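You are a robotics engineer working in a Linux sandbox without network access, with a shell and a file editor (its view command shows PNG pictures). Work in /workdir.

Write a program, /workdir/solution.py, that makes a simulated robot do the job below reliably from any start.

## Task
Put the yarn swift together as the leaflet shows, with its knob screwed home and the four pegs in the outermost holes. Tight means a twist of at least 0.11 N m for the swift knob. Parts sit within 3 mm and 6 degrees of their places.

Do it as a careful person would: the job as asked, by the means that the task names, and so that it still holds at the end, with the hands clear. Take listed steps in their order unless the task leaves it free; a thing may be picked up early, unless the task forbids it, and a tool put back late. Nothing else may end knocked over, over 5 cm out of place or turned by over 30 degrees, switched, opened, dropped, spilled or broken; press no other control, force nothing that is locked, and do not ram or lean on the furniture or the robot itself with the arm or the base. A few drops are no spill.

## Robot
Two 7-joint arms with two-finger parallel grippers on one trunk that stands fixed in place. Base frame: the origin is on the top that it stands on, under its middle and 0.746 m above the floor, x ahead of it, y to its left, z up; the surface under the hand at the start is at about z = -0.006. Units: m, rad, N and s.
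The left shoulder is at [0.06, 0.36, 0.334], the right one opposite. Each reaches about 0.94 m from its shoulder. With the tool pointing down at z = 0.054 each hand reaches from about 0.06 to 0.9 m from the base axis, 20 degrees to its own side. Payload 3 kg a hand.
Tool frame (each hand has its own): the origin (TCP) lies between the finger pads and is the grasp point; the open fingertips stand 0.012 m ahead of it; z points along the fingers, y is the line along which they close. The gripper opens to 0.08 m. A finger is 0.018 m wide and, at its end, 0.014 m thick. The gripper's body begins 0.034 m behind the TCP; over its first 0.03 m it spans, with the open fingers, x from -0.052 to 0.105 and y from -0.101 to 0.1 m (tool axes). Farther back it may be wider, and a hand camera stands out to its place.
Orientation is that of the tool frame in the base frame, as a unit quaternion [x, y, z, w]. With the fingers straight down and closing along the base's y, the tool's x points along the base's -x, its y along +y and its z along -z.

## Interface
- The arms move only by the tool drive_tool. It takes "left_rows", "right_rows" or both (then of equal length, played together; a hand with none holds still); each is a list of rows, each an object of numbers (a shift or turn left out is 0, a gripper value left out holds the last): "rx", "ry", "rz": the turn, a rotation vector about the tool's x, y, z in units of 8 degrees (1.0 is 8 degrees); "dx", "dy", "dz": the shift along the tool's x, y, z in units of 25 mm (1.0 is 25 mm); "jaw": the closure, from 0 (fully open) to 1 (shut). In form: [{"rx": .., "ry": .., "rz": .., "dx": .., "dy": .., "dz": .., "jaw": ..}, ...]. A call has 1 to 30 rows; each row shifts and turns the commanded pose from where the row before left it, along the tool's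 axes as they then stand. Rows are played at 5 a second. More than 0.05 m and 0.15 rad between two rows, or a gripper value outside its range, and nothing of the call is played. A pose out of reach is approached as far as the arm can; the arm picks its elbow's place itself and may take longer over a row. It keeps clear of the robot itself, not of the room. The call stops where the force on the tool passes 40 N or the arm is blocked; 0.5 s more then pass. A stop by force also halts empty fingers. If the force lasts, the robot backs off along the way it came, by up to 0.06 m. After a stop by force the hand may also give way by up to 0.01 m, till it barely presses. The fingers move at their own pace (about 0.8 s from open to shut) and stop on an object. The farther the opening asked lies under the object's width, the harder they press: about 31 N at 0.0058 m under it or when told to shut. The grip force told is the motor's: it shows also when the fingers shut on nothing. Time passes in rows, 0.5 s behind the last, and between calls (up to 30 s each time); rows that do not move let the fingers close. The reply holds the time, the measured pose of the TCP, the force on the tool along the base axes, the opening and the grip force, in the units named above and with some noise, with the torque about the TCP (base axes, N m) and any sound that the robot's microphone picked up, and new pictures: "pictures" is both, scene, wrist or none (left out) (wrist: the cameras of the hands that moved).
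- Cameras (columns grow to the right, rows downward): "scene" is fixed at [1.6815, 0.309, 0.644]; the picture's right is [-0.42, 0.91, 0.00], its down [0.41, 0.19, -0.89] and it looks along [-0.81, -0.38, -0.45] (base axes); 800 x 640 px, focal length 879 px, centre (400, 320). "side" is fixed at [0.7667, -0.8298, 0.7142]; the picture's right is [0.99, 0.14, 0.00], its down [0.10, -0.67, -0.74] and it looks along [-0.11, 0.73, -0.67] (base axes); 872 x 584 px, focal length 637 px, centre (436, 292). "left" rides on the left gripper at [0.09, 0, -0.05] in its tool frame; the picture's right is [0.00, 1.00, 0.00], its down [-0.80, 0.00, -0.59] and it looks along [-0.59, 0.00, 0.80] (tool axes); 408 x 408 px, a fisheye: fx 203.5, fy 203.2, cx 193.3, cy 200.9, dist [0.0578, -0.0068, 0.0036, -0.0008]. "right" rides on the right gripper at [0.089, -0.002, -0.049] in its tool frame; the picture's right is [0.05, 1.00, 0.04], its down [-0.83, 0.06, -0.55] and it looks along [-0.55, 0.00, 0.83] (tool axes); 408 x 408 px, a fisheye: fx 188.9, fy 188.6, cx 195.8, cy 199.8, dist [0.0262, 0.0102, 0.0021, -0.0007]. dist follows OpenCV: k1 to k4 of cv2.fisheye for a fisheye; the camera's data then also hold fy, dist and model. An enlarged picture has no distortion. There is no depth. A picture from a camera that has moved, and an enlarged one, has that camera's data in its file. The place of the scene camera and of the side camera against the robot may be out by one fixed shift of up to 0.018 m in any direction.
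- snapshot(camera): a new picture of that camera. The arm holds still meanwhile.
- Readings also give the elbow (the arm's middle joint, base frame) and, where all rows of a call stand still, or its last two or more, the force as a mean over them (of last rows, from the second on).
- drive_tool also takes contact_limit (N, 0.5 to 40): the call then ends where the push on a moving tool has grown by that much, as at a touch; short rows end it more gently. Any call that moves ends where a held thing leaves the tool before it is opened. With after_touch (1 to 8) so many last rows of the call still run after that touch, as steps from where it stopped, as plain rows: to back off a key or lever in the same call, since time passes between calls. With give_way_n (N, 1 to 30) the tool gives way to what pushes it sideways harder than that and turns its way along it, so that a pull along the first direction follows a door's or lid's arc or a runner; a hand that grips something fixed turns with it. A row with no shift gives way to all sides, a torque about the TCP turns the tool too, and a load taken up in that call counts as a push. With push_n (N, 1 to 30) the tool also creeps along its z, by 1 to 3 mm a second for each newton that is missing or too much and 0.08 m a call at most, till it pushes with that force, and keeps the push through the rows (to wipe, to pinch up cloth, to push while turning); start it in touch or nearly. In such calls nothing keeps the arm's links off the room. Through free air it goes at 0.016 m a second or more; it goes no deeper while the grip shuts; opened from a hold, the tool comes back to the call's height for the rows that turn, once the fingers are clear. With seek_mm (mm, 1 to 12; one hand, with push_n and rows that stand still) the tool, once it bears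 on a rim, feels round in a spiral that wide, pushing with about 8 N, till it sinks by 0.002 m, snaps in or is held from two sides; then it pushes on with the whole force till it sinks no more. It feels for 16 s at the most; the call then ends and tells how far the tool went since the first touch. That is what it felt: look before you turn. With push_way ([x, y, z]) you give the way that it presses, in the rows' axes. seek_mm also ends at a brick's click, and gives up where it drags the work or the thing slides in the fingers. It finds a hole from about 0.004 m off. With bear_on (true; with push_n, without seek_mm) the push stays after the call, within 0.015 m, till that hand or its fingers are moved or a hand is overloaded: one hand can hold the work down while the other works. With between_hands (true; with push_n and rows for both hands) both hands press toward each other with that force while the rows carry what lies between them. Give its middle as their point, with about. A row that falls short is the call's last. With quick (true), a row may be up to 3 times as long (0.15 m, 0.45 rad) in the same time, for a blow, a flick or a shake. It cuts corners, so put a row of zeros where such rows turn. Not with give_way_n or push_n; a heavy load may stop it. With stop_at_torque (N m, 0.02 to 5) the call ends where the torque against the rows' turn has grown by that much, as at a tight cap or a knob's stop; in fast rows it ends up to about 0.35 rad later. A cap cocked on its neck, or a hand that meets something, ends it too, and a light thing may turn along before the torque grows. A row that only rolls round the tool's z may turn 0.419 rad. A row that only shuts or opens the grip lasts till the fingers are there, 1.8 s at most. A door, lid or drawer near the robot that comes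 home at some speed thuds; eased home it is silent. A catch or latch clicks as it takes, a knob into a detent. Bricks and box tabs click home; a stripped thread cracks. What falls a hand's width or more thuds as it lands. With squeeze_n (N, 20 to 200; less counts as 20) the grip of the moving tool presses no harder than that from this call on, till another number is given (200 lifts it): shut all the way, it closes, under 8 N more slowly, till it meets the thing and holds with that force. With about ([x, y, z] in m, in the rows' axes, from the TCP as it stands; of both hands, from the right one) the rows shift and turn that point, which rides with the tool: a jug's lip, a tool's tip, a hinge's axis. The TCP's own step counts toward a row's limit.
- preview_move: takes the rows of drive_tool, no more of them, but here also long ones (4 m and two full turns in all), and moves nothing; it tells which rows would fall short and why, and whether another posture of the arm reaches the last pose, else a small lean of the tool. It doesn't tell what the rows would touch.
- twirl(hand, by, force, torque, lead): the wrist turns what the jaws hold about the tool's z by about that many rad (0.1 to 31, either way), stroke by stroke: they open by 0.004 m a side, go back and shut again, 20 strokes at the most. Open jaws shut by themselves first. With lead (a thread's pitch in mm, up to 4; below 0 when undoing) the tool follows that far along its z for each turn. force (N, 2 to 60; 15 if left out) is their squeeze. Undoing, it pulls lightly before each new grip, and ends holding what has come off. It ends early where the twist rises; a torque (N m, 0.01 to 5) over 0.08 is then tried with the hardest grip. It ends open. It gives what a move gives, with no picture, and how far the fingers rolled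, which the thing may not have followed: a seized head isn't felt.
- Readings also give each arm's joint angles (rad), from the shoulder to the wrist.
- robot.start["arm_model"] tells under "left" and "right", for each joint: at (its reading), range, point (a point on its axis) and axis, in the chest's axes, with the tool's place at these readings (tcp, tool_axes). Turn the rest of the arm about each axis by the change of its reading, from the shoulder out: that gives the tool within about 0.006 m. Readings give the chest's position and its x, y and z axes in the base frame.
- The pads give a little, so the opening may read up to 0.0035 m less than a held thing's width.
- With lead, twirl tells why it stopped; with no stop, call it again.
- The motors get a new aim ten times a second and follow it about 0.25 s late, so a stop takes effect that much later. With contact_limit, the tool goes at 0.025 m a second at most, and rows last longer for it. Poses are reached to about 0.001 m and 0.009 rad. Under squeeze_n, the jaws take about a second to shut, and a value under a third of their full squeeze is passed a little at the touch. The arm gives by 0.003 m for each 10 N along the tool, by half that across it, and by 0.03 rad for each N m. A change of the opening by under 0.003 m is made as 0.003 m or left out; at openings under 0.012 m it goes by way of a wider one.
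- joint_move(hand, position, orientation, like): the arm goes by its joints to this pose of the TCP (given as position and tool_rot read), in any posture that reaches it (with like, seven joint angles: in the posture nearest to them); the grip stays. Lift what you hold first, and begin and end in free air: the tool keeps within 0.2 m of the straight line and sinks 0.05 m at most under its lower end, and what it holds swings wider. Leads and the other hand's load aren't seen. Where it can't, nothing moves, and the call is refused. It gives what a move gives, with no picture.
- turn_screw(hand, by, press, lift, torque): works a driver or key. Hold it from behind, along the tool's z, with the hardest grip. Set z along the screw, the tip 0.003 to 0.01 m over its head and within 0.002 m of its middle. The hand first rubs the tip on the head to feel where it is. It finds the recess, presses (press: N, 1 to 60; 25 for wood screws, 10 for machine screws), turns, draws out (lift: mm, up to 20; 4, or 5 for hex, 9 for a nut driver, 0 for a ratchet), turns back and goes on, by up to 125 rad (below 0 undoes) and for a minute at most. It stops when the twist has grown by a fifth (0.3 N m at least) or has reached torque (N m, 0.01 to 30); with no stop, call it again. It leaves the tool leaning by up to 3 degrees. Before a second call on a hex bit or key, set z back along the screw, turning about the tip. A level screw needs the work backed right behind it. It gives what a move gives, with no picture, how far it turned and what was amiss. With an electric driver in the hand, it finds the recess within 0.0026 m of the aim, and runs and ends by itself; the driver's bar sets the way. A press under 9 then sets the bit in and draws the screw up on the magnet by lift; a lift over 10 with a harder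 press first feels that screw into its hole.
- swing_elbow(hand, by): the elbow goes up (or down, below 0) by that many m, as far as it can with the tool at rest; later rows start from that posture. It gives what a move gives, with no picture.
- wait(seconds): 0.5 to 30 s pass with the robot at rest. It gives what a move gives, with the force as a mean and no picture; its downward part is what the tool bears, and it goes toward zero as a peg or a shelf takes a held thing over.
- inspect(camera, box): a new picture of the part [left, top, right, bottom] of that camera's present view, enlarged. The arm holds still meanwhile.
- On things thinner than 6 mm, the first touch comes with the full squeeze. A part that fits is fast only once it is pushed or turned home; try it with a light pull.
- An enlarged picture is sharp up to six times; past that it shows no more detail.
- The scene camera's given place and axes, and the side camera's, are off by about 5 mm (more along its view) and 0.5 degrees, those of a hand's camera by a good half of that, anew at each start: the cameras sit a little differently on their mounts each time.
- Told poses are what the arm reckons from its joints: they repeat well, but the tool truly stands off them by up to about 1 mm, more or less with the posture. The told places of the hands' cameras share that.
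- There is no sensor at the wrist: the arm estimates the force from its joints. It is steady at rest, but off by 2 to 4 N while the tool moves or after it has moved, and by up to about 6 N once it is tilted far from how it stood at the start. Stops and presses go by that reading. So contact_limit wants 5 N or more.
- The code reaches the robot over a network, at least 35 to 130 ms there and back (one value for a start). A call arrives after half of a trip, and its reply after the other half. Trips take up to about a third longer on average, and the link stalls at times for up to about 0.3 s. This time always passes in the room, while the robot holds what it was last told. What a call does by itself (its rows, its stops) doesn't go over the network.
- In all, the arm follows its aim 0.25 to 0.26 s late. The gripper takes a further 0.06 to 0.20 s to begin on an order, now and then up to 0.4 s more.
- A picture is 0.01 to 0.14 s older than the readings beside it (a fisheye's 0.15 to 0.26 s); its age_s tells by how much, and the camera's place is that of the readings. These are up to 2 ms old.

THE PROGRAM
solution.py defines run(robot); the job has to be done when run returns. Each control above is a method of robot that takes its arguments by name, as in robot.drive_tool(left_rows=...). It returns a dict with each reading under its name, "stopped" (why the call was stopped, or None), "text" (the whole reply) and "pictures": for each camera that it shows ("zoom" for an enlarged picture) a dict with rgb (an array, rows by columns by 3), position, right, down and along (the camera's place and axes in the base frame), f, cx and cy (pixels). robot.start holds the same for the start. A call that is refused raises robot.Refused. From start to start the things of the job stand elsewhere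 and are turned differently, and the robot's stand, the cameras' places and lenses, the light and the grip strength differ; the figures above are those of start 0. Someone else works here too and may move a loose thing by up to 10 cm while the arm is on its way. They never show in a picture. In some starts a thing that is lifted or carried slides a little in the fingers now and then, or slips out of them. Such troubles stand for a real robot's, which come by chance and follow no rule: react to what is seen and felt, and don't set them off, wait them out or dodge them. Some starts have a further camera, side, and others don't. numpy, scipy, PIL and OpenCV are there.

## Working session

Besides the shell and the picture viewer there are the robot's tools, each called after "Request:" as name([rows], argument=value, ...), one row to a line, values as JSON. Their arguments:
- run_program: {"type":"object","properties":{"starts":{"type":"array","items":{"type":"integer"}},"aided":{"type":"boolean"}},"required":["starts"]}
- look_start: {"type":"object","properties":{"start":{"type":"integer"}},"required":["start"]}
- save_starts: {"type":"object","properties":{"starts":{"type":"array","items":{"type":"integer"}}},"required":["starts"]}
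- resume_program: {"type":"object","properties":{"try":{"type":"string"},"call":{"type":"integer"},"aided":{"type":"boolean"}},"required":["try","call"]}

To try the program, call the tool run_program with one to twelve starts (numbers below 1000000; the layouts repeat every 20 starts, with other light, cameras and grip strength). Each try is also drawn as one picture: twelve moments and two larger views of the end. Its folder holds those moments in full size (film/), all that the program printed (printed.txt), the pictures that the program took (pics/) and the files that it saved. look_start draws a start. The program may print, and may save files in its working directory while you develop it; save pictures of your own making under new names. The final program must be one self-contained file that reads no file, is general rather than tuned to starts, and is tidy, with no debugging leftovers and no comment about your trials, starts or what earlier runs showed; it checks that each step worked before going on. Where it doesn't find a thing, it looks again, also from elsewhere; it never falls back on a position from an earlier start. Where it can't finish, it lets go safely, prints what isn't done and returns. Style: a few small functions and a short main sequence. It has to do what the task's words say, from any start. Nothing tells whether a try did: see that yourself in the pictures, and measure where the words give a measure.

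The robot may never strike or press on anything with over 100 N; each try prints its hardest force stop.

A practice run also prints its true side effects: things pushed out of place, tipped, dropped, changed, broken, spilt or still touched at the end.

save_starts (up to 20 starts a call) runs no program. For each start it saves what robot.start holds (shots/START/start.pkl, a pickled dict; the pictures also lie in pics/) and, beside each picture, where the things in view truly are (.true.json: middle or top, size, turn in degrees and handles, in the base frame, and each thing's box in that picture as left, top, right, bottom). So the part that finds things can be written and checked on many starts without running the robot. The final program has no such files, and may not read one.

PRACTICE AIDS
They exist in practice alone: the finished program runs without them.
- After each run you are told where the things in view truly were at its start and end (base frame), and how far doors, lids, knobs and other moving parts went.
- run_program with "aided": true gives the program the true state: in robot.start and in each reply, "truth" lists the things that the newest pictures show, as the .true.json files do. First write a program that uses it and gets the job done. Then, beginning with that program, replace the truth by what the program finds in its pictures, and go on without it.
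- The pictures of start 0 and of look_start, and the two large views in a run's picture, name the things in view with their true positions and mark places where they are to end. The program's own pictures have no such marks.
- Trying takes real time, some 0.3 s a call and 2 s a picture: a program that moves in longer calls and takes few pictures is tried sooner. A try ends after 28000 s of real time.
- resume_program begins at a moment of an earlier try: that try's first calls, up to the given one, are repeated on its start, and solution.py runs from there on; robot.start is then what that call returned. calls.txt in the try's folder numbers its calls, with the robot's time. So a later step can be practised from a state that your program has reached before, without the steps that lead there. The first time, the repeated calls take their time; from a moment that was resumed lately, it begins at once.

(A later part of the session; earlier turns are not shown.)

```bash
cd /workdir && cat src/65_look.py src/60_search.py
```

```text
# ---------------------------------------------------------------- keeping track of things

SLIDE = np.array([3, 3, 0.5]) * MM
SPIN = np.array([0.1, 0.1, 4]) * DEG
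TWIRLED = np.array([1, 1, 15]) * DEG
ROLLS = {"spacer": (90,), "ring": (90,), "knob": (55, 90, 170), "peg": (89,)}


def measure(bench, part, views, shifts=3 * MM, turns=5 * DEG):
    """Correct a part's pose by pictures; False if it is not about where it was."""
    found = best_fit(fit(part, views, bench.others(part), share * shifts, share * turns)
                     for share in (0.4, 1, 1, 2))
    is_there = found.support > (0.52 if part.kind is FOOT else 0.61)
    if is_there:
        part.pose = found.part.pose
    return is_there


def is_seen(bench, part, views):
    return fit(part, views, bench.others(part), 1.5 * MM, 1.5 * DEG).support > 0.45


def lay_down(bench, part, views):
    """Take a loose part to lie flat if the pictures agree, and never below the floor."""
    floor = bench.obstacles().floor
    level = part.at(turn_about(part.centre, swing(part.axes[:, 2], Z)) @ part.pose)
    level.pose = above(level.pose, (floor(level.cloud) - level.cloud[:, 2]).max())
    flat = fit(level, views, bench.others(part), SLIDE, SPIN)
    if flat.support > fit(part, views, bench.others(part), MM, DEG).support - 0.04:
        part.pose = flat.part.pose
    part.pose = above(part.pose, (floor(part.cloud) - part.cloud[:, 2]).max(initial=0))


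def survey(bench, stations, height=0.38, spin=0.0):
    """Overlapping pictures of the board and its surroundings, and whole pictures."""
    tiles, wholes = [], []
    for hand, along in itertools.product(bench.hands, stations):
        point = apply(bench.board.pose, along * X)
        if hand is bench.nearest_hand(point) or norm((point - hand.shoulder)[:2]) < 0.86:
            go_to_view(bench, hand, point, height, spin)
            tiles += [hand.look(point + across * bench.board.axes[:, 1], 0.18)
                      for across in (-0.12, 0.12)]
            wholes.append(hand.look())
    return tiles, wholes


def calibrate_on_foot(bench, hand, foot):
    """Refine a camera's mount, and the kit's size and height, by views all round the foot."""
    views = []
    for spin in (-90 * DEG, 0, 90 * DEG):
        go_to_view(bench, hand, foot.point(SPINDLE_TOP * Z), 0.08, spin)
        views += hand.look_at(foot, 0.006)
    found = best_fit(fit(foot, views, bench.others(foot), stretch=0.02, mount=(0.4 * MM, 0.3 * DEG))
                     for _ in range(6))
    if found.support < 0.65:
        raise Trouble("the spindle foot is not where it was")
    hand.mount = found.correction @ hand.mount
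    foot.pose, foot.scale = found.part.pose, found.part.scale
    bench.board.pose[2, 3], bench.board.scale = foot.pose[2, 3], foot.scale


def find_workplace(bench, spin):
    """Find the board, the leaflet behind it and the spindle foot on it; the foot."""
    scene = bench.robot.snapshot(camera="scene")["pictures"]["scene"]
    bench.board = find_board(View(scene, camera_pose(scene), np.eye(4)), shift(0.65 * X))
    hand = bench.nearest_hand(bench.board.centre)
    go_to_view(bench, hand, bench.board.centre, 0.45, spin)
    bench.board = board = find_board(hand.look(), bench.board.pose)
    tiles, wholes = survey(bench, (-0.2, 0, 0.2), 0.38, spin)
    leaflet = find_leaflet(board, wholes)
    models = [resting(FOOT, 0, board.scale)]
    feet = [fit(found.part, tiles, stretch=0.02) for height in (-6 * MM, 6 * MM)
            for found in search(models, tiles, [], above(board.pose, height), (0.2, 0.17))[:2]]
    if leaflet.support < 0.55 or best_fit(feet).support < 0.4:
        raise Trouble("the leaflet or the spindle foot cannot be seen")
    if board.local(leaflet.part.centre)[1] < 0:
        board.pose = board.pose @ turn(np.pi * Z)
    bench.things = [leaflet.part, best_fit(feet).part]
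    return bench.things[-1]


def get_bearings(bench, spin):
    """Calibrate both hand cameras and find the work."""
    for hand in bench.hands:
        hand.drive(above(hand.aim, 0.4 - hand.aim[2, 3]) @ turn(spin * Z))
        hand.rest()
        if not hand.calibrate_on_pads():
            raise Trouble(f"the {hand.side} camera does not make out its fingers")
    foot = find_workplace(bench, spin)
    for hand in reversed(bench.hands):
        calibrate_on_foot(bench, hand, foot)
    bench.swift = [foot]


def locate_board(bench, views):
    """Fit the board's outline, and place the peg rack that is part of it."""
    board = best_fit(fit(bench.board, views, bench.things, reach * MM * (X + Y), 1.5 * DEG * Z)
                     for reach in (3, 6, 6, 12, 12)).part
    rack = Part(RACK, board.pose @ shift(RACK_ON_BOARD * board.scale * MM), board.scale)
    bench.board, bench.things = board, bench.others(*bench.loose(RACK)) + [rack]


def level_move(before, after, turning=True):
    """The move in the plane of the board that takes a part from one pose to another."""
    period = np.pi / 2 if before.kind in (CROSS, UPPER_ARM) else np.pi
    yaw = turning * wrap(heading(after.axes[:, 0]) - heading(before.axes[:, 0]), period)
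    return shift((after.centre - before.centre) * [1, 1, 0]) @ turn_about(before.centre, yaw * Z)


def locate_swift(bench, views):
    """Find the swift anew, by its topmost bar, if it is not where it was."""
    bar = bench.mounted(*BARS)[-1]
    if is_seen(bench, bar, views):
        return
    found = search([resting(bar.kind, 0, bar.scale)], views, bench.loose(LEAFLET, RACK),
                   above(bench.board.pose, bar.kind.seat * bar.scale * MM))
    if not found or found[0].support < 0.45:
        raise Trouble("the swift cannot be found")
    change = level_move(bar, found[0].part)
    for part in bench.swift:
        part.pose = change @ part.pose


def missing_kinds(bench):
    kinds = [CROSS, LOWER_ARM, UPPER_ARM, SPACER, RING, KNOB, PEG]
    known = [part.kind for part in bench.things]
    return [kind for kind in kinds for _ in range((4 if kind is PEG else 1) - known.count(kind))]


def find_upright(bench, kind, views):
    found = search([resting(kind, 0, bench.board.scale)], views, bench.things, bench.board.pose)
    return found[0].part if found and found[0].support > 0.56 else None


def find_fallen(bench, kind, views):
    """Look closely at the places where a part may lie on any of its sides."""
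    rolls = (0, *ROLLS.get(kind.name, (90, 180, 270)))
    models = [resting(kind, roll * DEG, bench.board.scale) for roll in rolls]
    for guess, *_ in search(models, views, bench.things, above(bench.board.pose, -3 * MM))[:3]:
        hand, size, close = bench.nearest_hand(guess.centre), guess.shape.size * MM, []
        for spin in (-35 * DEG, 35 * DEG):
            go_to_view(bench, hand, guess.centre, 0.2 + size / 3, spin)
            close.append(hand.look(guess.centre, size / 2 + 0.02))
        floor = shift([*guess.centre[:2], bench.obstacles().floor(guess.centre)])
        spun = [model.at(floor @ turn(yaw * DEG * Z) @ model.pose)
                for model in models for yaw in range(0, 360, 20)]
        found = best_fit([fit(part, close, bench.things, turns=10 * DEG) for part in [guess] + spun]
                         + search(models, close, bench.things, floor, (size, size)))
        if found.support > 0.6:
            return found.part
    return None


def find_on_swift(bench, kind, _):
    """Look closely for a part that is due next, in its seat or caught above it."""
    for seat in open_seats(bench, kind) if kind is bench.due else ():
        centre = Part(kind, pose_of(seat)).centre
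        hand = bench.nearest_hand(centre)
        go_to_view(bench, hand, centre, 0.17)
        measure_swift(bench, hand, seat.anchor)
        guesses = [Part(kind, above(pose_of(seat), height), bench.board.scale)
                   for height in (0, *seat.ledges)]
        views = hand.look_at(guesses[0], 0.02)
        found = best_fit(fit(guess, views, bench.things, turns=turns)
                         for guess in guesses for turns in (SPIN, TWIRLED))
        if found.support > 0.65:
            return found.part
    return None


def take_stock(bench):
    """Look over the bench, from more sides if need be, until every part is accounted for."""
    views = []
    for height, spin in ((0.38, 0), (0.32, 50 * DEG), (0.32, -50 * DEG)):
        tiles, wholes = survey(bench, (-0.33, -0.11, 0.1, 0.3), height, spin)
        if not views:
            locate_board(bench, wholes)
            locate_swift(bench, tiles)
            for part in bench.loose(*STACK, PEG) + bench.mounted(PEG):
                if not bench.holder(part) and not is_seen(bench, part, tiles):
                    bench.forget(part)
        views += tiles
        for find in (find_upright, find_on_swift, find_fallen):
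            for kind in missing_kinds(bench):
                if part := find(bench, kind, views):
                    lay_down(bench, part, views)
                    bench.things.append(part)
        if not missing_kinds(bench):
            return
    raise Trouble(f"the {missing_kinds(bench)[0].name} cannot be found")


# ---------------------------------------------------------------- searching

def level_grid(frame, half, cell):
    """Points in the xy plane of a frame, to the given distances from its origin."""
    grid = np.mgrid[-half[0]:half[0]:cell, -half[1]:half[1]:cell, 0:1]
    return apply(frame, np.moveaxis(grid, 0, -1)[:, :, 0])


def find_board(view, frame):
    """The green board, as far as its colour tells, in the plane of a frame."""
    grid = level_grid(frame, (0.7, 0.7), 4 * MM)
    colours, inside = view.colours(grid)
    greenness = np.log(colours + 10) @ [-0.75, 1, -0.25]
    green = inside & (greenness > np.percentile(greenness[inside], [25, 96]).mean())
    green = ndimage.binary_opening(green, iterations=2)
    patches = ndimage.label(ndimage.binary_dilation(green, iterations=6))[0]
    points = grid[green & (patches == np.bincount(patches[green], minlength=1).argmax())]
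    middle, (length, width), angle = cv2.minAreaRect(points[:, :2].astype(np.float32))
    yaw = wrap((angle + 90 * (length < width)) * DEG, np.pi)
    return Part(BOARD, shift([*middle, frame[2, 3]]) @ turn(yaw * Z), USUAL_SIZE)


def find_leaflet(board, views):
    """The leaflet: the best fit among the places round the board where a panel is paler
    than the table along its lower edge and its sides."""
    model = Part(LEAFLET, shift(-8 * MM * Z) @ turn(-LEAFLET_LEAN * X))
    paths = (np.array([(x, 0, 200), (x, 0, z), (0, 0, z), (-x, 0, z), (-x, 0, 200)])
             for x, z in ((192, 20), (228, -16)))
    rims = [model.point(np.vstack(np.linspace(path[:-1], path[1:], 6))) for path in paths]

    def paleness(places):
        axes = Rotation.from_rotvec(-places[:, 2:] * Z).as_matrix()
        origins = (places * [1, 1, 0] + board.pose[:3, 3])[:, None]
        total = 0
        for view in views:
            (paper, seen), (table, also) = (view.colours(rim @ axes + origins) for rim in rims)
            bluer = np.log((paper + 10) / (table + 10)) @ [-1, 0, 1]
            total = total + (seen * also * bluer.clip(-0.1, 0.1)).sum(1)
        return total

    fits = []
    for sector in np.arange(0, 2 * np.pi, 0.5):
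        grid = np.mgrid[0.24:0.55:0.02, sector:sector + 0.5:0.06, -0.9:0.9:0.1]
        out, bearing, yaw = grid.reshape(3, -1)
        places = np.c_[-out * np.sin(bearing), out * np.cos(bearing), bearing + yaw]
        x, y, yaw = places[paleness(places).argmax()]
        guess = model.at(shift(board.pose[:3, 3] + [x, y, 0]) @ turn(yaw * Z) @ model.pose)
        fits += [fit(guess, views, (), np.array([12, 12, 2]) * MM, np.array([0.5, 2, 3]) * DEG)
                 for _ in range(2)]
    return best_fit(fits)


def edge_field(views, grid):
    """The edges that the views agree on in a level grid, as strength * exp(2i * direction)."""
    field, count = np.zeros(grid.shape[:2], np.complex64), 0.3
    for view in views:
        colours, inside = view.colours(grid)
        levels = np.log(colours + 25)
        tensor = ((cv2.Sobel(levels, -1, 1, 0) - 1j * cv2.Sobel(levels, -1, 0, 1)) ** 2).sum(-1)
        field, count = field + inside * tensor / (abs(tensor) + 0.15), count + inside
    field = field / count.astype(np.float32)
    return ndimage.gaussian_filter(field, 0.7) - ndimage.gaussian_filter(field, 6)


def level_edges(model):
    """Points and directions of the nearly level edges that a model shows from above."""
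    seen = model.outline(100 * Z)
    tangents = model.shape.tangents[seen] @ model.axes.T
    level = abs(tangents[:, 2]) < 0.4
    return model.point(model.shape.points[seen[level]]), tangents[level]


def match_maps(model, views, grid, cell, yaws):
    """For each yaw, how well the model's level edges match the views at each place of a grid."""
    points, tangents = level_edges(model)
    size = [fft.next_fast_len(n) for n in grid.shape[:2]]
    layer = np.round((points[:, 2] - np.median(points[:, 2])) / 0.025)
    layers = [layer == number for number in np.unique(layer)]
    spectra = [fft.fft2(edge_field(views, grid + np.median(points[among, 2]) * Z), size)
               for among in layers]
    for yaw in yaws:
        spin, total = turn(yaw * Z), 0
        cells = np.round(apply(spin, points)[:, :2] / cell).astype(int) % size
        directions = (apply(spin, tangents) @ [1, 1j, 0]) ** 2
        for among, spectrum in zip(layers, spectra):
            template = np.zeros(size, np.complex64)
            template[tuple(cells[among].T)] = directions[among]
            total = total + spectrum * fft.fft2(template).conj()
        yield fft.ifft2(total).real


def likely_places(model, views, frame, half, count):
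    """Where, turned about the vertical, a model best matches the views.

    The model is posed relative to the frame; so many copies are given in the base frame.
    """
    cell = max(1.8, model.shape.size / 110) * MM
    period = model.kind.period + 1e-6 if abs(model.pose[2, 2]) > 0.99 else 2 * np.pi
    yaws = np.arange(0, period, 3 * cell / MM / model.shape.size)
    grid, best, best_yaw = level_grid(frame, half, cell), -np.inf, 0.0
    for yaw, score in zip(yaws, match_maps(model, views, grid, cell, yaws)):
        best, best_yaw = np.maximum(best, score), np.where(score > best, yaw, best_yaw)
    peaks = np.argwhere(best == ndimage.maximum_filter(best, 9))
    peaks = peaks[np.argsort(-best[tuple(peaks.T)])[:count]]
    places = (shift([*(peak * cell - half), 0]) @ turn(best_yaw[tuple(peak)] * Z) for peak in peaks)
    return [model.at(frame @ place @ model.pose) for place in places]


def resting(kind, roll, scale):
    """A part rolled onto one of its sides, lying at the origin."""
    part = Part(kind, turn(roll * X), scale)
    return part.at(shift(-np.r_[part.centre[:2], part.cloud[:, 2].min()]) @ part.pose)


def coincide(first, second):
    """Whether much of either part lies within the bounds of the other."""
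    def share(part, other):
        points, (low, high) = other.local(part.cloud), other.shape.bounds
        return ((points > low - 2) & (points < high + 2)).all(1).mean()

    return max(share(first, second), share(second, first)) > 0.4


def search(models, views, known, frame, half=(0.6, 0.34)):
    """Fits of models that rest somewhere in the plane of a frame and are no known thing;
    the best first, and one to a place."""
    def is_new(part, things):
        return not any(coincide(part, thing) for thing in things)

    fits = [fit(guess, views, known, turns=turns * DEG)
            for model in models
            for guess in likely_places(model, views, frame, half, 24 if model.kind is PEG else 8)
            if is_new(guess, known) for turns in (3, 10)]
    distinct = []
    for found in sorted(fits, key=lambda found: -found.support):
        if is_new(found.part, known + [other.part for other in distinct]):
            distinct.append(found)
    return distinct
```

```bash
cd /workdir && n=$(grep -n '>> transfer lower arm' runs/040_start209/printed.txt | head -1 | cut -d: -f1); sed -n "$n,640p" runs/040_start209/printed.txt | grep -v ' jump \| drive .* True\| gap [0-9.]* ->' | cut -c1-190; ls runs/040_start209 runs/040_start209/film
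```

```text
>> transfer lower arm
>> approach lower arm
  #34 measure True 0.97 lower arm [ 640.1 -323.3   -1. ] tilt [-0.2 -0.2] yaw 54.8 d [0.72 1.23 0.46] r [ 0.14 -0.24 -0.26]
<< approach right 3.1 [-47.   0.  15.] pitch 0 cpu 0.5
  #35 measure True 0.90 lower arm [ 639.8 -323.5   -0.2] tilt [ 0.  -0.2] yaw 54.8 d [-0.27 -0.23  0.9 ] r [0.13 0.03 0.01]
  #36 measure True 0.92 lower arm [569.4 -66.2 129.9] tilt [-0.  -0.1] yaw 49.2 d [ 0.06 -0.26  0.99] r [ 0.09 -0.03  0.22]
  #37 measure True 0.76 spindle foot [ 614.  -100.9   -2.4] tilt [ 0. -0.] yaw 48.9 d [2.98 0.58 0.13] r [0.   0.   0.03]
  ledge 36 miss 0
  #38 measure True 0.91 lower arm [ 613.7 -100.9   90.6] tilt [0. 0.] yaw 48.8 d [ 0.05 -0.29  0.2 ] r [ 0.07 -0.02 -0.11]
  ledge 24 miss 0
  t435.5 drive right False [ 583. -137.   93.] d [ 0.7  -0.23  6.22] r [ 0.03 -0.05 -0.01] F [-3.   1.3  0.3] gap 28.1 stopped in row 5 (right hand): the force on the tool changed by as much
  #39 measure True 0.93 lower arm [ 614.7 -101.3   85.2] tilt [-0.1 -0.1] yaw 48.8 d [-0.07 -0.17  0.33] r [ 0.06 -0.06 -0.13]
  #40 measure False 0.00 spindle foot [ 614.  -100.9   -2.4] tilt [ 0. -0.] yaw 48.9 d [0. 0. 0.] r [-0. -0. -0.]
  ledge 24 miss 1
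  t443.5 drive right False [ 583. -137.   93.] d [-0.29  0.29  5.44] r [ 0.47 -0.34 -0.05] F [-2.6  1.2  4.8] gap 28.1 stopped in row 10 (right hand): the force on the tool changed by as muc
  #41 measure True 0.89 lower arm [ 614.1 -100.7   85.2] tilt [-0.3 -0.5] yaw 48.9 d [-0.03 -0.31  0.56] r [ 0.02 -0.1  -0.03]
  #42 measure False 0.00 spindle foot [ 614.  -100.9   -2.4] tilt [ 0. -0.] yaw 48.9 d [0. 0. 0.] r [-0. -0. -0.]
  ledge 24 miss 2
  t451.3 drive right False [ 583. -137.   93.] d [0.4  0.47 4.75] r [-0.01  0.2   0.17] F [-2.1  1.3  1.8] gap 28.1 stopped in row 8 (right hand): the force on the tool changed by as much as
  #43 measure True 0.88 lower arm [ 614.5 -100.7   84.9] tilt [-0.8 -1.1] yaw 49.0 d [ 0.26 -0.45  1.67] r [ 1.12 -1.03 -0.11]
  #44 measure False 0.00 spindle foot [ 614.  -100.9   -2.4] tilt [ 0. -0.] yaw 48.9 d [0. 0. 0.] r [-0. -0. -0.]
  ledge 24 miss 3
  t460.2 drive right False [ 583. -137.   93.] d [0.4  0.36 5.32] r [ 0.3  -0.44  0.11] F [-2.3  0.1  0.4] gap 28.1 stopped in row 14 (right hand): the force on the tool changed by as much a
  #45 measure True 0.92 lower arm [ 614.6 -101.    84.9] tilt [-0.3 -0.3] yaw 49.1 d [ 0.35 -0.16  0.45] r [ 0.31 -0.29 -0.11]
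  #46 measure False 0.00 spindle foot [ 614.  -100.9   -2.4] tilt [ 0. -0.] yaw 48.9 d [0. 0. 0.] r [-0. -0. -0.]
  ledge 24 miss 4
  #47 measure True 0.89 lower arm [ 613.6 -102.3   77.2] tilt [0.2 0.3] yaw 48.6 d [ 0.   -0.04  0.23] r [ 0.07 -0.18 -0.06]
  ledge 0 miss 0
  #48 measure True 0.92 lower arm [ 614.1 -101.5   60.3] tilt [-0.1 -0.1] yaw 48.8 d [0.33 0.01 0.55] r [ 0.17 -0.37 -0.12]
  #49 measure True 0.69 spindle foot [ 613.9 -100.8   -2.4] tilt [ 0. -0.] yaw 49.0 d [-0.09  0.07 -0.05] r [-0.   -0.    0.02]
  ledge 0 miss 1
  t483.0 drive right False [ 583. -136.   72.] d [-0.12 -0.71  1.52] r [ 0.06 -0.02 -0.07] F [-3.5  0.3  4.1] gap 28.1 stopped in row 8 (right hand): the force on the tool changed by as much
  #50 measure True 0.91 lower arm [ 614.1 -102.1   60.2] tilt [-0.1 -0. ] yaw 48.9 d [ 0.13 -0.49  0.29] r [ 0.13 -0.17 -0.1 ]
  #51 measure True 0.74 spindle foot [ 613.9 -102.3   -2.7] tilt [ 0. -0.] yaw 49.0 d [-0.02 -1.49 -0.21] r [0.   0.   0.02]
  ledge 0 miss 2
  t490.5 drive right False [ 583. -138.   72.] d [ 0.2  -0.6   1.86] r [0.2  0.08 0.38] F [-3.4  1.6  4.5] gap 28.1 stopped in row 4 (right hand): the force on the tool changed by as much as
  #52 measure True 0.91 lower arm [ 614.6 -102.8   60.5] tilt [ 0.2 -0.2] yaw 49.0 d [-0.1  -0.35  0.62] r [ 0.23 -0.22 -0.02]
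  #53 measure True 0.78 spindle foot [ 614.6 -103.3   -2.8] tilt [ 0. -0.] yaw 49.0 d [ 0.74 -1.   -0.12] r [0.   0.   0.06]
  ledge 0 miss 3
  t496.8 drive right False [ 584. -139.   75.] d [ 0.48  0.73 -0.63] r [-0.4   0.32 -0.26] F [-3.5  1.7  0.9] gap 28.1 stopped in row 1 (right hand): the force on the tool changed by as much
  #54 measure True 0.91 lower arm [ 615.  -103.5   60.5] tilt [-0.1 -0.4] yaw 49.1 d [-0.03  0.09  0.72] r [ 0.24 -0.21 -0.07]
  #55 measure True 0.73 spindle foot [ 616.2 -103.4   -2.7] tilt [ 0. -0.] yaw 49.0 d [ 1.52 -0.09  0.09] r [0.   0.   0.01]
  ledge 0 miss 4
  t506.9 drive right False [ 585. -139.   72.] d [ 0.36 -0.03  1.84] r [-0.13 -0.09  0.09] F [-4.  -2.6  3.3] gap 28.1 stopped in row 8 (right hand): the force on the tool changed by as much
  #56 measure True 0.91 lower arm [ 616.7 -103.6   60.3] tilt [-0.2 -0. ] yaw 49.1 d [ 0.18 -0.2   0.33] r [ 0.13 -0.13  0.01]
  #57 measure True 0.78 spindle foot [ 616.8 -103.9   -2.7] tilt [ 0. -0.] yaw 49.1 d [ 0.61 -0.46 -0.  ] r [0. 0. 0.]
  ledge 0 miss 5
  t514.1 drive right False [ 586. -139.   72.] d [-0.12 -0.44  1.61] r [ 0.02 -0.03  0.02] F [-3.2  2.1  3.8] gap 28.1 stopped in row 5 (right hand): the force on the tool changed by as much
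  #58 measure True 0.91 lower arm [ 617.  -104.3   60.3] tilt [-0.3 -0.3] yaw 49.0 d [-0.01 -0.15  0.52] r [ 0.23 -0.27 -0.08]
  #59 measure True 0.81 spindle foot [ 617.2 -104.4   -2.7] tilt [ 0. -0.] yaw 49.0 d [ 0.43 -0.53 -0.01] r [ 0.    0.   -0.01]
Looking again, as the lower arm keeps catching.
>> take_stock
>> locate_board
<< locate_board 0.54 board [ 634.2 -125.4   -1.5] tilt [0. 0.] yaw 48.6 cpu 0.5
  seen True cross foot 0.69
  seen True upper arm 0.48
  seen True ring 0.53
  seen True knob 0.6
  seen True peg 0.84
  seen True peg 0.81
  seen True peg 0.72
  seen True peg 0.49
>> transfer lower arm
>> approach lower arm
<< approach right 0.0 [-47.   0.  14.] pitch 4 cpu 0.0
  #60 measure True 0.95 lower arm [576.  -69.  126.6] tilt [1.5 1.3] yaw 48.8 d [-0.56 -0.58 -2.43] r [-1.38  1.43 -0.12]
  #61 measure True 0.74 spindle foot [ 617.6 -104.    -2.7] tilt [ 0. -0.] yaw 49.1 d [ 0.4   0.36 -0.  ] r [-0.   -0.    0.02]
  ledge 36 miss 0
  t580.5 drive right False [ 587. -140.  104.] d [-0.07  0.13  3.88] r [ 0.05 -0.04  0.01] F [-1.3  1.5  0.4] gap 28.1 stopped in row 11 (right hand): the force on the tool changed by as muc
  #62 measure True 0.93 lower arm [ 617.9 -104.2   94.3] tilt [-0.2 -0.3] yaw 48.9 d [ 0.18 -0.17  0.66] r [ 0.2  -0.19 -0.12]
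  #63 measure False 0.00 spindle foot [ 617.6 -104.    -2.7] tilt [ 0. -0.] yaw 49.1 d [0. 0. 0.] r [-0. -0.  0.]
  ledge 36 miss 1
  #64 measure True 0.92 lower arm [ 618.  -104.4   89.6] tilt [0.2 0.2] yaw 49.0 d [-0.31 -0.05  0.1 ] r [ 0.04 -0.07 -0.09]
  ledge 24 miss 0
  t595.1 drive right False [ 587. -140.   93.] d [ 0.85 -0.4   6.31] r [0.15 0.03 0.21] F [-4.4 -0.1  1.4] gap 28.1 stopped in row 9 (right hand): the force on the tool changed by as much as
  #65 measure True 0.92 lower arm [ 618.8 -103.9   85.2] tilt [-0.1 -0.4] yaw 49.2 d [ 0.13 -0.29  0.56] r [ 0.19 -0.1  -0.07]
  #66 measure False 0.00 spindle foot [ 617.6 -104.    -2.7] tilt [ 0. -0.] yaw 49.1 d [0. 0. 0.] r [-0. -0.  0.]
  ledge 24 miss 1
  t603.3 drive right False [ 587. -140.   93.] d [0.83 0.98 5.32] r [-0.01 -0.23 -0.18] F [-1.3  0.3  0.4] gap 28.1 stopped in row 10 (right hand): the force on the tool changed by as much a
  #67 measure True 0.89 lower arm [ 618.8 -103.5   85.1] tilt [-1.  -0.9] yaw 48.8 d [ 0.14 -0.22  1.37] r [ 0.9  -0.83 -0.11]
  #68 measure False 0.00 spindle foot [ 617.6 -104.    -2.7] tilt [ 0. -0.] yaw 49.1 d [0. 0. 0.] r [-0. -0.  0.]
  ledge 24 miss 2
  #69 measure True 0.90 lower arm [ 617.7 -104.6   78.6] tilt [-0.2 -0.1] yaw 48.7 d [ 0.19 -0.11  0.22] r [ 0.02 -0.11 -0.15]
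  ledge 0 miss 0
  #70 measure True 0.92 lower arm [ 618.2 -104.1   60. ] tilt [-0.4 -0.2] yaw 48.7 d [-0.07 -0.22  0.03] r [-0.07 -0.15 -0.03]
  #71 measure True 0.53 spindle foot [ 617.9 -103.9   -2.7] tilt [ 0. -0.] yaw 49.1 d [0.3  0.13 0.02] r [0. 0. 0.]
  ledge 0 miss 1
  #72 measure True 0.89 lower arm [ 618.5 -104.    60.1] tilt [-0.4 -0.3] yaw 48.7 d [-0.08  0.06  0.14] r [ 0.06 -0.11 -0.02]
  #73 measure False 0.51 spindle foot [ 617.5 -104.3   -2.7] tilt [ 0. -0.] yaw 49.1 d [-0.37 -0.41 -0.06] r [ 0.   -0.    0.01]
  ledge 0 miss 2
  t633.9 drive right False [ 587. -139.   73.] d [0.82 0.21 1.69] r [ 0.15 -0.19 -0.2 ] F [-0.8  0.1  1.7] gap 28.1 stopped in row 8 (right hand): the force on the tool changed by as much as
  #74 measure True 0.90 lower arm [ 619.  -104.    60.1] tilt [-0.4 -0.3] yaw 48.8 d [-0.17 -0.33  0.11] r [ 0.06 -0.14  0.02]
  #75 measure True 0.76 spindle foot [ 620.2 -101.5   -2. ] tilt [ 0. -0.] yaw 49.1 d [2.27 2.43 0.71] r [-0.    0.    0.05]
  ledge 0 miss 3
  t642.9 drive right False [ 589. -137.   74.] d [-1.    0.09  0.78] r [ 0.09 -0.03  0.05] F [-1.4  0.1  4.2] gap 28.1 stopped in row 8 (right hand): the force on the tool changed by as much
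  #76 measure True 0.90 lower arm [ 619.1 -101.4   60.3] tilt [-0.3 -0.3] yaw 49.1 d [-0.12 -0.15  0.47] r [ 0.01 -0.13 -0.14]
  #77 measure True 0.73 spindle foot [ 621.2 -100.3   -1.6] tilt [ 0. -0.] yaw 49.2 d [1.03 1.21 0.36] r [0.   0.01 0.1 ]
  ledge 0 miss 4
  t651.2 drive right False [ 591. -136.   74.] d [1.09 0.23 0.73] r [0.09 0.01 0.04] F [-0.4 -0.5  1.7] gap 28.1 stopped in row 5 (right hand): the force on the tool changed by as much as wa
  #78 measure True 0.88 lower arm [ 622.3 -100.3   60.1] tilt [-0.1 -0.2] yaw 49.1 d [-0.04 -0.35  0.08] r [ 0.1  -0.16 -0.12]
  #79 measure True 0.90 spindle foot [ 621.8 -100.2   -1.6] tilt [ 0.1 -0. ] yaw 48.6 d [0.63 0.05 0.02] r [ 0.    0.   -0.64]
  #80 measure True 0.96 lower arm [ 622.5 -100.5   59.7] tilt [-0.2 -0.1] yaw 49.1 d [ 0.18 -0.17 -0.34] r [-0.1  -0.15  0.01]
<< transfer True lower arm [ 622.5 -100.5   59.7] tilt [-0.2 -0.1] yaw 49.1 off [ 0.2 -0.6  0.5] cpu 3.5
>> transfer upper arm
>> approach upper arm
  #81 measure True 0.97 upper arm [ 541.7 -357.7   -0.8] tilt [-0.1  0.1] yaw -131.4 d [-0.15 -0.58  0.14] r [-0.14  0.04 -0.07]
<< approach right 2.5 [-30.   0.  15.] pitch 0 cpu 0.5
  #82 measure True 0.97 upper arm [ 541.5 -357.9   -0.2] tilt [-0.1  0. ] yaw -131.5 d [-0.29 -0.29  0.78] r [-0.05 -0.07 -0.03]
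  #83 measure True 0.95 upper arm [ 585.  -141.2  122.3] tilt [-0.2 -0.2] yaw -40.9 d [-0.65  0.84  0.41] r [ 0.12 -0.17 -0.19]
  #84 measure True 0.95 lower arm [ 621.9 -100.4   59.7] tilt [-0.2 -0.1] yaw 49.0 d [-0.53  0.15  0.04] r [-0.    0.01 -0.1 ]
  ledge 27 miss 0
  #85 measure True 0.94 upper arm [ 621.4 -100.6   82.8] tilt [-0.3 -0.2] yaw -41.0 d [-0.03  0.09  0.58] r [ 0.06 -0.19 -0.11]
  ledge 16 miss 0
  t696.3 drive right False [600. -81.  86.] d [-0.2   0.21  4.39] r [-0.   -0.19  0.08] F [-3.2  0.5  3.6] gap 28.1 stopped in row 12 (right hand): the force on the tool changed by as much a
  #86 measure True 0.94 upper arm [ 621.3 -100.8   76.2] tilt [-0.5 -0. ] yaw -40.9 d [0.14 0.08 0.4 ] r [-0.07 -0.07 -0.15]
  #87 measure True 0.95 lower arm [ 621.2 -100.8   60. ] tilt [-0.2 -0.1] yaw 49.0 d [-0.75 -0.45  0.29] r [-0.02  0.03 -0.03]
  ledge 16 miss 1
  t703.6 drive right False [599. -82.  86.] d [-0.73 -0.8   4.14] r [-0.15  0.35  0.08] F [-2.4  2.7  1.2] gap 28.1 stopped in row 5 (right hand): the force on the tool changed by as much as
  #88 measure True 0.96 upper arm [ 620.6 -101.7   76.3] tilt [-0.   0.1] yaw -41.0 d [ 0.26 -0.06  0.49] r [-0.08 -0.15 -0.11]
  #89 measure True 0.96 lower arm [ 621.4 -100.8   60.1] tilt [-0.2 -0.1] yaw 49.1 d [0.21 0.   0.07] r [-0.01  0.01  0.05]
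  ledge 16 miss 2
  #90 measure True 0.94 upper arm [ 621.  -100.5   71.6] tilt [-0.5 -0.5] yaw -41.0 d [-0.16 -0.01  0.32] r [ 0.16 -0.03 -0.11]
  ledge 9 miss 0
  #91 measure True 0.95 upper arm [ 621.4 -100.5   64.8] tilt [-0.4 -0.4] yaw -41.0 d [ 0.36 -0.    0.17] r [ 0.09  0.08 -0.09]
  ledge 0 miss 0
  #92 measure True 0.95 upper arm [ 621.5 -100.4   60.1] tilt [-0.5 -0.5] yaw -41.0 d [0.17 0.06 0.23] r [ 0.19 -0.06 -0.1 ]
  #93 measure True 0.93 lower arm [ 621.4 -100.4   59.9] tilt [-0.2 -0.1] yaw 48.8 d [ 0.01  0.46 -0.23] r [ 0.01 -0.01 -0.23]
  #94 measure True 0.95 upper arm [ 621.7 -100.4   59.6] tilt [-0.2 -0.1] yaw -41.0 d [ 0.13  0.03 -0.53] r [-0.38  0.28  0.01]
<< transfer True upper arm [ 621.7 -100.4   59.6] tilt [-0.2 -0.1] yaw -41.0 off [-0.2 -0.1 -0.3] cpu 3.3
>> transfer ring
>> approach ring
  #95 measure True 0.95 ring [ 448.  -380.8   -0.7] tilt [-0.3  0.1] yaw 48.6 d [ 0.89 -0.08  0.78] r [-0.11 -0.28  0.  ]
<< approach right 5.0 [ 0.  0. 15.] pitch 15 cpu 0.8
  #96 measure True 0.93 ring [ 447.8 -380.8   -0.6] tilt [-0.2  0.1] yaw 48.6 d [-0.21 -0.    0.47] r [-0.08 -0.2  -0.  ]
  #97 measure True 0.83 ring [620.9 -99.9 130.1] tilt [-0.1 -0. ] yaw 123.4 d [0.14 0.15 0.46] r [-0.02 -0.28 -0.  ]
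  #98 measure True 0.86 spindle foot [ 621.1 -100.1   -1.5] tilt [ 0. -0.] yaw 48.6 d [ 0.37 -0.1   0.04] r [-0.01 -0.01  0.07]
  ledge 18 miss 0
  #99 measure True 0.90 ring [ 620.8 -100.6   91. ] tilt [-0.1 -0.1] yaw 123.5 d [-0.24 -0.49  0.13] r [-0.02 -0.05 -0.  ]
  ledge 7 miss 0
  #100 measure True 0.88 ring [ 621.  -100.2   79.5] tilt [-0. -0.] yaw 123.6 d [ 0.25 -0.04  0.51] r [-0.04 -0.01 -0.  ]
  ledge 0 miss 0
  #101 measure True 0.91 ring [621.  -99.9  77.3] tilt [-0.1 -0.1] yaw 123.6 d [0.04 0.07 0.27] r [ 0.14 -0.12  0.  ]
  #102 measure True 0.85 spindle foot [ 621.6 -100.4   -1.2] tilt [-0.1  0.1] yaw 48.6 d [ 0.42 -0.23  0.31] r [-0.11 -0.11 -0.  ]
  #103 measure True 0.93 ring [621.5 -99.9  76.6] tilt [-0.2 -0.2] yaw 123.6 d [ 0.44 -0.06 -0.74] r [ 0.1  -0.05  0.  ]
<< transfer True ring [621.5 -99.9  76.6] tilt [-0.2 -0.2] yaw 123.6 off [ 0.2  0.2 -0.1] cpu 1.8
>> transfer knob
>> approach knob
  #104 measure True 0.90 knob [ 475.7 -138.    -1.7] tilt [-0.2 -0.1] yaw -101.3 d [ 0.67 -0.57 -0.59] r [ 0.09 -0.12  0.  ]
<< approach left 2.3 [ 0.  0. 17.] pitch 0 cpu 0.5
  #105 measure True 0.87 knob [ 475.8 -137.9   -0.8] tilt [-0.1  0. ] yaw -101.2 d [0.18 0.14 0.73] r [-0.02 -0.06  0.09]
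  #106 measure True 0.80 knob [ 621.9 -100.2  129.6] tilt [-0.   0.1] yaw -130.7 d [0.14 0.23 1.14] r [ 0.13 -0.05  0.47]
  #107 measure True 0.85 spindle foot [ 620.6 -100.8   -1.7] tilt [-0.   0.1] yaw 49.0 d [-0.96 -0.46 -0.49] r [-0.01  0.03  0.4 ]
  ledge 0 miss 0
  #108 measure True 0.80 knob [ 620.8 -100.3   93.6] tilt [0.  0.2] yaw -131.1 d [-0.19 -0.16  0.06] r [-0.    0.1  -0.41]
  t850.5 twirl False rolled None strokes None None
  #109 measure True 0.83 spindle foot [ 625.2 -104.9   -1.7] tilt [-0.   0.1] yaw 48.5 d [ 4.58 -4.07  0.02] r [-0.   -0.   -0.58]
  #110 measure True 0.89 knob [ 619.4 -100.7   90.4] tilt [-0.1  0.1] yaw -139.5 d [-1.35 -0.42 -3.24] r [ 0.05 -0.11 -8.4 ]
<< transfer True knob [ 619.4 -100.7   90.4] tilt [-0.1  0.1] yaw -139.5 off [-0.8  6.9 -2.6] cpu 1.5
Looking again, as the knob does not sit right.
>> take_stock
>> locate_board
<< locate_board 0.60 board [ 637.6 -121.7   -1.5] tilt [0. 0.] yaw 48.6 cpu 0.5
  seen True upper arm 0.52
  seen True knob 0.76
  seen True peg 0.78
  seen True peg 0.8
  seen True peg 0.72
  seen True peg 0.53
>> transfer knob
>> approach knob
  #111 measure True 0.82 knob [ 619.5 -100.7   89.9] tilt [-0.   0.1] yaw -142.4 d [ 0.15 -0.03 -0.47] r [ 0.02  0.04 -2.91]
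<< approach left 1.5 [ 0.  0. 17.] pitch 0 cpu 0.6
  #112 measure True 0.83 knob [ 619.7 -100.7   90.4] tilt [-0. -0.] yaw -142.3 d [ 0.13 -0.01  0.48] r [ 0.13 -0.04  0.1 ]
  #113 measure True 0.80 knob [ 625.3 -104.9  128.4] tilt [ 0.1 -0.2] yaw -161.3 d [0.19 0.07 0.55] r [0.09 0.09 0.11]
  #114 measure False 0.18 spindle foot [ 627.7 -104.2   -1.8] tilt [-0.   0.1] yaw 49.7 d [ 2.48  0.67 -0.07] r [-0.01  0.    1.28]
  #115 measure True 0.80 knob [ 591.9 -115.8  127.8] tilt [ 0.1 -0.2] yaw -161.1 d [ 0.12  0.17 -0.2 ] r [-0.12  0.1   0.15]
  #116 measure False 0.18 spindle foot [ 615.1 -120.8   -1.5] tilt [-0.1  0.1] yaw 37.8 d [-10.14 -15.88   0.16] r [  0.02  -0.04 -10.64]
  #117 measure True 0.82 knob [658.6 -93.9 128.7] tilt [ 0.1 -0.2] yaw -161.2 d [-0.05 -0.02  0.11] r [-0.08  0.08 -0.26]
  #118 measure False 0.19 spindle foot [ 624.6 -103.    -1.8] tilt [-0.   0.1] yaw 45.0 d [-0.62  1.87 -0.09] r [-0.   -0.01 -3.41]
Looking again, as the swift is not where it was.
>> take_stock
>> locate_board
<< locate_board 0.48 board [ 638.2 -122.3   -1.5] tilt [0. 0.] yaw 48.5 cpu 0.5
  seen False upper arm 0.04
>> search
<< search 0.38 upper arm [864.5 290.2  58. ] tilt [ 5.4 -3.1] yaw 83.1 | 0.26 upper arm [987.5 120.9  61. ] tilt [-1.1  0.6] yaw 172.9 cpu 1.0
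Looking again, as the swift cannot be found.
>> take_stock
>> locate_board
<< locate_board 0.49 board [ 638.3 -122.2   -1.5] tilt [0. 0.] yaw 48.5 cpu 0.5
  seen False upper arm 0.03
>> search
<< search 0.39 upper arm [865.3 278.9  59.3] tilt [6.8 0.1] yaw 81.2 | 0.29 upper arm [990.2 120.1  57.1] tilt [0.2 0.7] yaw 171.9 cpu 1.1
Looking again, as the swift cannot be found.
>> take_stock
>> locate_board
<< locate_board 0.48 board [ 638.3 -122.2   -1.5] tilt [0. 0.] yaw 48.5 cpu 0.5
  seen False upper arm 0.03
runs/040_start209:
calls.txt
film
film.png
log.pkl
pics
printed.txt
solution.py

runs/040_start209/film:
00_0s.png
01_50s.png
02_152s.png
03_245s.png
04_369s.png
05_552s.png
06_850s.png
07_960s.png
08_1105s.png
09_1249s.png
10_1465s.png
11_1518s.png
```

```bash
cd /workdir && f=runs/040_start207/printed.txt; grep -n 'Looking\|>> transfer\|<< transfer\|spot_aside\|find_fallen\|find_on_swift' $f | cut -c1-160 | head -60; n=$(grep -n 'no clear way' $f | head -1 | cut -d: -f1); sed -n "$((n-14)),+45p" $f | cut -c1-170
```

```text
63:>> spot_aside knob
64:<< spot_aside [ 454. -262.    2.] cpu 1.3
65:>> transfer knob
85:<< transfer True knob [ 454.3 -260.6    1.9] tilt [-0.   0.1] yaw -7.5 off [1.  0.4 0.4] cpu 1.1
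86:>> transfer cross foot
128:<< transfer True cross foot [616.5 -82.9   1.7] tilt [-0.1 -0. ] yaw -37.1 off [ 0.3  0.3 -0.1] cpu 2.8
129:>> transfer spacer
164:<< transfer True spacer [616.7 -81.7  25.8] tilt [-0.1 -0.2] yaw -127.2 off [-0.2  0.2 -0.1] cpu 2.9
165:>> transfer lower arm
211:<< transfer True lower arm [616.2 -82.2  66.4] tilt [-0.1 -0. ] yaw -126.8 off [0.1 0.3 0.3] cpu 2.5
212:>> transfer upper arm
276:Looking again, as the upper arm keeps catching.
305:>> find_on_swift knob
306:<< find_on_swift None cpu 0.0
307:>> find_fallen knob
315:Looking again, as there is no clear way for the left hand.
342:>> find_on_swift knob
343:<< find_on_swift None cpu 0.0
344:>> find_fallen knob
361:<< find_fallen None cpu 20.9
377:>> find_on_swift knob
378:<< find_on_swift None cpu 0.0
379:>> find_fallen knob
384:Looking again, as the right camera cannot get there.
410:>> find_on_swift knob
411:<< find_on_swift None cpu 0.0
412:>> find_fallen knob
429:<< find_fallen None cpu 20.8
445:>> find_on_swift knob
446:<< find_on_swift None cpu 0.0
447:>> find_fallen knob
452:Looking again, as the right camera cannot get there.
478:>> find_on_swift knob
479:<< find_on_swift None cpu 0.0
480:>> find_fallen knob
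497:<< find_fallen None cpu 21.9
513:>> find_on_swift knob
514:<< find_on_swift None cpu 0.0
515:>> find_fallen knob
526:<< find_fallen knob [411.8 104.4  -0.2] tilt [ 20.5 -39.9] yaw 20.3 cpu 10.5
527:>> transfer upper arm
555:<< transfer True upper arm [616.2 -81.   66.2] tilt [ 0.  -0.2] yaw 144.7 off [-0.4  0.1  0.1] cpu 1.5
556:>> transfer ring
588:<< transfer True ring [616.8 -81.3  84.4] tilt [-0.1 -0. ] yaw 128.2 off [0.1 0.6 0.3] cpu 2.1
589:>> transfer knob
592:<< transfer False knob [411.8 104.4   2.7] tilt [ 20.5 -39.9] yaw 20.3 off [ -25.2 -274.8  -99.3] cpu 0.1
593:Looking again, as no hand can bring the knob to its place.
614:>> transfer knob
617:<< transfer False knob [411.8 104.4   2.7] tilt [ 20.5 -39.9] yaw 20.3 off [ -25.2 -274.8  -99.3] cpu 0.1
618:Looking again, as no hand can bring the knob to its place.
637:>> transfer knob
640:<< transfer False knob [411.8 104.4   2.7] tilt [ 20.5 -39.9] yaw 20.3 off [ -25.2 -274.8  -99.3] cpu 0.1
641:Looking again, as no hand can bring the knob to its place.
660:>> transfer knob
663:<< transfer False knob [411.8 104.4   2.7] tilt [ 20.5 -39.9] yaw 20.3 off [ -25.2 -274.8  -99.3] cpu 0.1
664:Looking again, as no hand can bring the knob to its place.
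683:>> transfer knob
686:<< transfer False knob [411.8 104.4   2.7] tilt [ 20.5 -39.9] yaw 20.3 off [ -25.2 -274.8  -99.3] cpu 0.1
687:Looking again, as no hand can bring the knob to its place.
706:>> transfer knob
  seen True peg 0.72
  seen True peg 0.58
>> search
<< search 0.32 knob [ 454.5 -259.8    1. ] tilt [ 0.9 -1.6] yaw 71.4 | 0.32 knob [717.3 239.4   0.2] tilt [-1.4  0.5] yaw 68.6 cpu 0.6
>> find_on_swift knob
<< find_on_swift None cpu 0.0
>> find_fallen knob
>> search
<< search 0.40 knob [736.4 295.8  15.3] tilt [ 48.  -31.2] yaw 57.0 | 0.35 knob [721.8  27.6   8.7] tilt [-35.  -31.5] yaw -48.6 cpu 3.2
  t464.9 jump left [733. 301. 232.] yaw -41 lean 0 gap 80.0 dq 0.02
  t468.6 jump left [731. 281. 232.] yaw 29 lean 0 gap 80.0 dq 0.03
>> search
<< search 0.29 knob [718.8 244.5  19.8] tilt [-0.7  9. ] yaw -174.0 | 0.25 knob [768.6 261.6  14.6] tilt [-37.9 -27.3] yaw -54.9 cpu 2.3
  t477.9 jump left [636.  73. 232.] yaw -62 lean 0 gap 80.0 dq 0.03
Looking again, as there is no clear way for the left hand.
>> take_stock
  t483.9 jump left [370. 540. 380.] yaw -0 lean 0 gap 80.0 dq 0.01
  t485.5 jump right [ 363. -366.  382.] yaw -1 lean 0 gap 29.6 dq 0.00
  t489.2 jump right [ 499. -217.  382.] yaw 18 lean 0 gap 29.6 dq 0.01
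  t492.5 jump right [630. -61. 382.] yaw 28 lean 0 gap 29.6 dq 0.01
  t497.0 jump right [ 370. -540.  380.] yaw -0 lean 0 gap 29.6 dq 0.00
  t498.3 jump left [370. 540. 450.] yaw -0 lean 0 gap 80.0 dq 0.01
  t502.1 jump left [ 397. -277.  450.] yaw -62 lean 0 gap 80.0 dq 0.04
  t503.1 jump left [ 407. -295.  382.] yaw -62 lean 0 gap 80.0 dq 0.05
  t505.6 jump left [ 397. -277.  450.] yaw -62 lean 0 gap 80.0 dq 0.06
  t508.0 jump left [452. -59. 450.] yaw -47 lean 0 gap 80.0 dq 0.03
  t509.1 jump left [452. -59. 382.] yaw -47 lean 0 gap 80.0 dq 0.02
  t511.6 jump left [452. -59. 450.] yaw -47 lean 0 gap 80.0 dq 0.01
  t512.8 jump left [581.  50. 450.] yaw -31 lean 0 gap 80.0 dq 0.01
  t513.8 jump left [581.  50. 382.] yaw -31 lean 0 gap 80.0 dq 0.00
  t516.8 jump left [744. 160. 382.] yaw -16 lean 0 gap 80.0 dq 0.02
>> locate_board
<< locate_board 0.64 board [ 642.7 -103.2    1.5] tilt [ 0. -0.] yaw 53.2 cpu 0.5
  seen True lower arm 0.69
  seen True ring 0.48
  seen True peg 0.7
  seen True peg 0.79
  seen True peg 0.78
  seen True peg 0.59
>> search
<< search 0.35 knob [ 454.1 -259.5    2.1] tilt [ 1.3 -1.6] yaw 71.8 | 0.32 knob [751.2 287.5   1.5] tilt [-0.8  0.6] yaw 70.8 cpu 0.7
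>> find_on_swift knob
<< find_on_swift None cpu 0.0
>> find_fallen knob
>> search
<< search 0.35 knob [ 453.8 -258.3    2.8] tilt [ 2.6 -5.4] yaw 58.6 | 0.34 knob [730.2 252.2   6.8] tilt [-35.9 -29.4] yaw -50.3 cpu 3.4
```

```bash
cd /workdir && cat src/50_bench.py
```

```text
# ---------------------------------------------------------------- the bench and the ways over it

CORNERS = np.array(list(itertools.product((0, 1), repeat=3)))
LIFT = 0.11


class Obstacles:
    """Things that the hands and their loads have to keep clear of."""

    def __init__(self, board, things):
        self.board = board
        self.cloud = np.vstack([board.pose[:3, 3] - Z] + [thing.cloud for thing in things])
        self.tree = KDTree(self.cloud)

    def floor(self, points):
        """The height of the board or of the table under each point."""
        beside = (abs(self.board.local(points)[..., :2]) > BOARD.shape.bounds[1, :2] + 3).any(-1)
        return self.board.pose[2, 3] + beside * BOARD.shape.bounds[0, 2] * self.board.scale * MM

    def room(self, pose, boxes):
        """How far boxes (mm) at a pose are from all things; zero if they reach the floor."""
        corners = apply(pose, MM * (boxes[:, :1] + CORNERS * (boxes[:, 1:] - boxes[:, :1])))
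        if (corners[..., 2] < self.floor(corners) + 0.8 * MM).any():
            return 0.0
        points = apply(inv(pose), self.cloud) / MM
        near = ((points > boxes.min((0, 1)) - 60) & (points < boxes.max((0, 1)) + 60)).all(1)
        return box_distance(points[near], boxes).min(initial=60) * MM

    def hand_room(self, tool, gap):
        return self.room(tool, np.concatenate([hand_boxes(gap), CAMERA_BOXES]))

    def part_room(self, part):
        return self.room(part.pose, part.shape.bounds[None] * part.scale)

    def lift_rooms(self, part):
        return [self.part_room(part.at(above(part.pose, height)))
                for height in np.arange(0.003, LIFT, 0.024)]

    def covers(self, part):
        """Whether a part that lies free would strike something when it is lifted."""
        rooms = self.lift_rooms(part)
        return rooms[0] > 0 and min(rooms) < min(3 * MM, 0.7 * rooms[0])

    def laden_room(self, hand, tool):
        load = [self.part_room(hand.load.at(tool @ inv(hand.grip)))] if hand.load else []
        return min([self.hand_room(tool, hand.gap)] + load)

    def arm_room(self, arm, joints):
        return self.tree.query(arm.skeleton(joints))[0].min() - 0.055


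class Bench:
    """Both hands, and what is known of the things in front of them."""

    def __init__(self, robot):
        self.robot = robot
        self.hands = [Hand(robot, side) for side in ("right", "left")]
        self.board = Part(BOARD, np.eye(4))
        self.things, self.swift, self.tight = [], [], False

    @property
    def due(self):
        """The kind of part that is to be mounted next."""
        return (*STACK[len(self.swift):], PEG)[0]

    def others(self, *parts):
        return [thing for thing in self.things if thing not in parts]

    def mounted(self, *kinds):
        return [part for part in self.swift if part.kind in kinds]

    def loose(self, *kinds):
        return [part for part in self.others(*self.swift) if part.kind in kinds]

    def next_parts(self):
        """What is held, or else the loose parts of the kind that is due."""
        return [hand.load for hand in self.hands if hand.load] or self.loose(self.due)

    def obstacles(self, *ignored):
        return Obstacles(self.board, self.others(*ignored))

    def holder(self, part):
        return next((hand for hand in self.hands if hand.load is part), None)

    def forget(self, part):
        self.things = self.others(part)
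        self.swift = [other for other in self.swift if other is not part]

    def nearest_hand(self, point):
        return min(self.hands, key=lambda hand: norm(point - hand.shoulder))

    def travel(self, hand, goal):
        """Bring a hand and its load to a pose, after the other hand has made way."""
        for other in self.hands:
            if other is not hand:
                self.park(other)
        self.fly(hand, goal)

    def park(self, hand):
        if norm(hand.aim[:3, 3] - hand.arm.parking) > 0.02:
            self.fly(hand, shift(hand.arm.parking) @ POINT_DOWN)

    def fly(self, hand, goal):
        """Go to a pose by the lowest of several ways that is clear."""
        obstacles = self.obstacles(hand.load)
        for height in (0, 0.17, 0.22, 0.27, 0.33, 0.39, 0.45):
            stops = [raised(hand, pose, height)
                     for pose in (hand.aim, goal) if pose[2, 3] < height - 0.02]
            if way_is_clear(hand, stops + [goal], obstacles):
                for stop in stops + [goal]:
                    hand.jump(stop)
                return
        raise Trouble(f"there is no clear way for the {hand.side} hand")


def raised(hand, pose, height):
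    """The pose lifted to a height, and drawn in or turned until it is within reach."""
    pose = above(pose, height - pose[2, 3])
    inward = unit((hand.shoulder - pose[:3, 3]) * [1, 1, 0])
    stops = (shift(inward * 0.02 * step) @ pose @ turn(spin * Z)
             for step in range(10) for spin in (0, 0.2, -0.2))
    return next((stop for stop in stops if hand.arm.solve(stop) is not None), pose)


def way_is_clear(hand, stops, obstacles):
    """Whether arm, hand and load keep their distance while the joints go through the stops."""
    def room(joints):
        return min(obstacles.laden_room(hand, hand.arm.forward(joints)[0]),
                   obstacles.arm_room(hand.arm, joints))

    postures = [hand.reading("joint angles")] + [hand.arm.solve(stop) for stop in stops]
    if any(joints is None for joints in postures):
        return False
    for start, end in zip(postures, postures[1:]):
        rooms = np.array([room(joints) for joints in
                          np.linspace(start, end, int(abs(end - start).max() / 0.05) + 4)])
        growth = 3 * MM * np.arange(len(rooms))
        needed = np.minimum(0.7 * rooms[0] + growth, 0.7 * rooms[-1] + growth[::-1])
        if (rooms < np.minimum(needed, 35 * MM)).any():
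            return False
    return True


def go_to_view(bench, hand, point, height, spin=0.0):
    """Bring a hand that high over a point, with its camera looking down at it on a slant."""
    facing = shift(point + height * Z) @ turn((heading(point - hand.shoulder) + spin) * Z)
    wanted = facing @ shift((0.07 - 0.4 * height) * X) @ POINT_DOWN
    outward = unit((point - hand.shoulder) * [1, 1, 0])
    obstacles = bench.obstacles(hand.load)
    for offset in sorted(np.arange(-0.3, 0.2, 0.02), key=abs):
        tool = shift(offset * outward) @ wanted
        if hand.arm.solve(tool) is not None and obstacles.laden_room(hand, tool) > 0.025:
            bench.travel(hand, tool)
            if not hand.load and hand.gap < 0.9 * OPEN:
                hand.set_gap(OPEN)
            return hand.rest()
    raise Trouble(f"the {hand.side} camera cannot get there")
```

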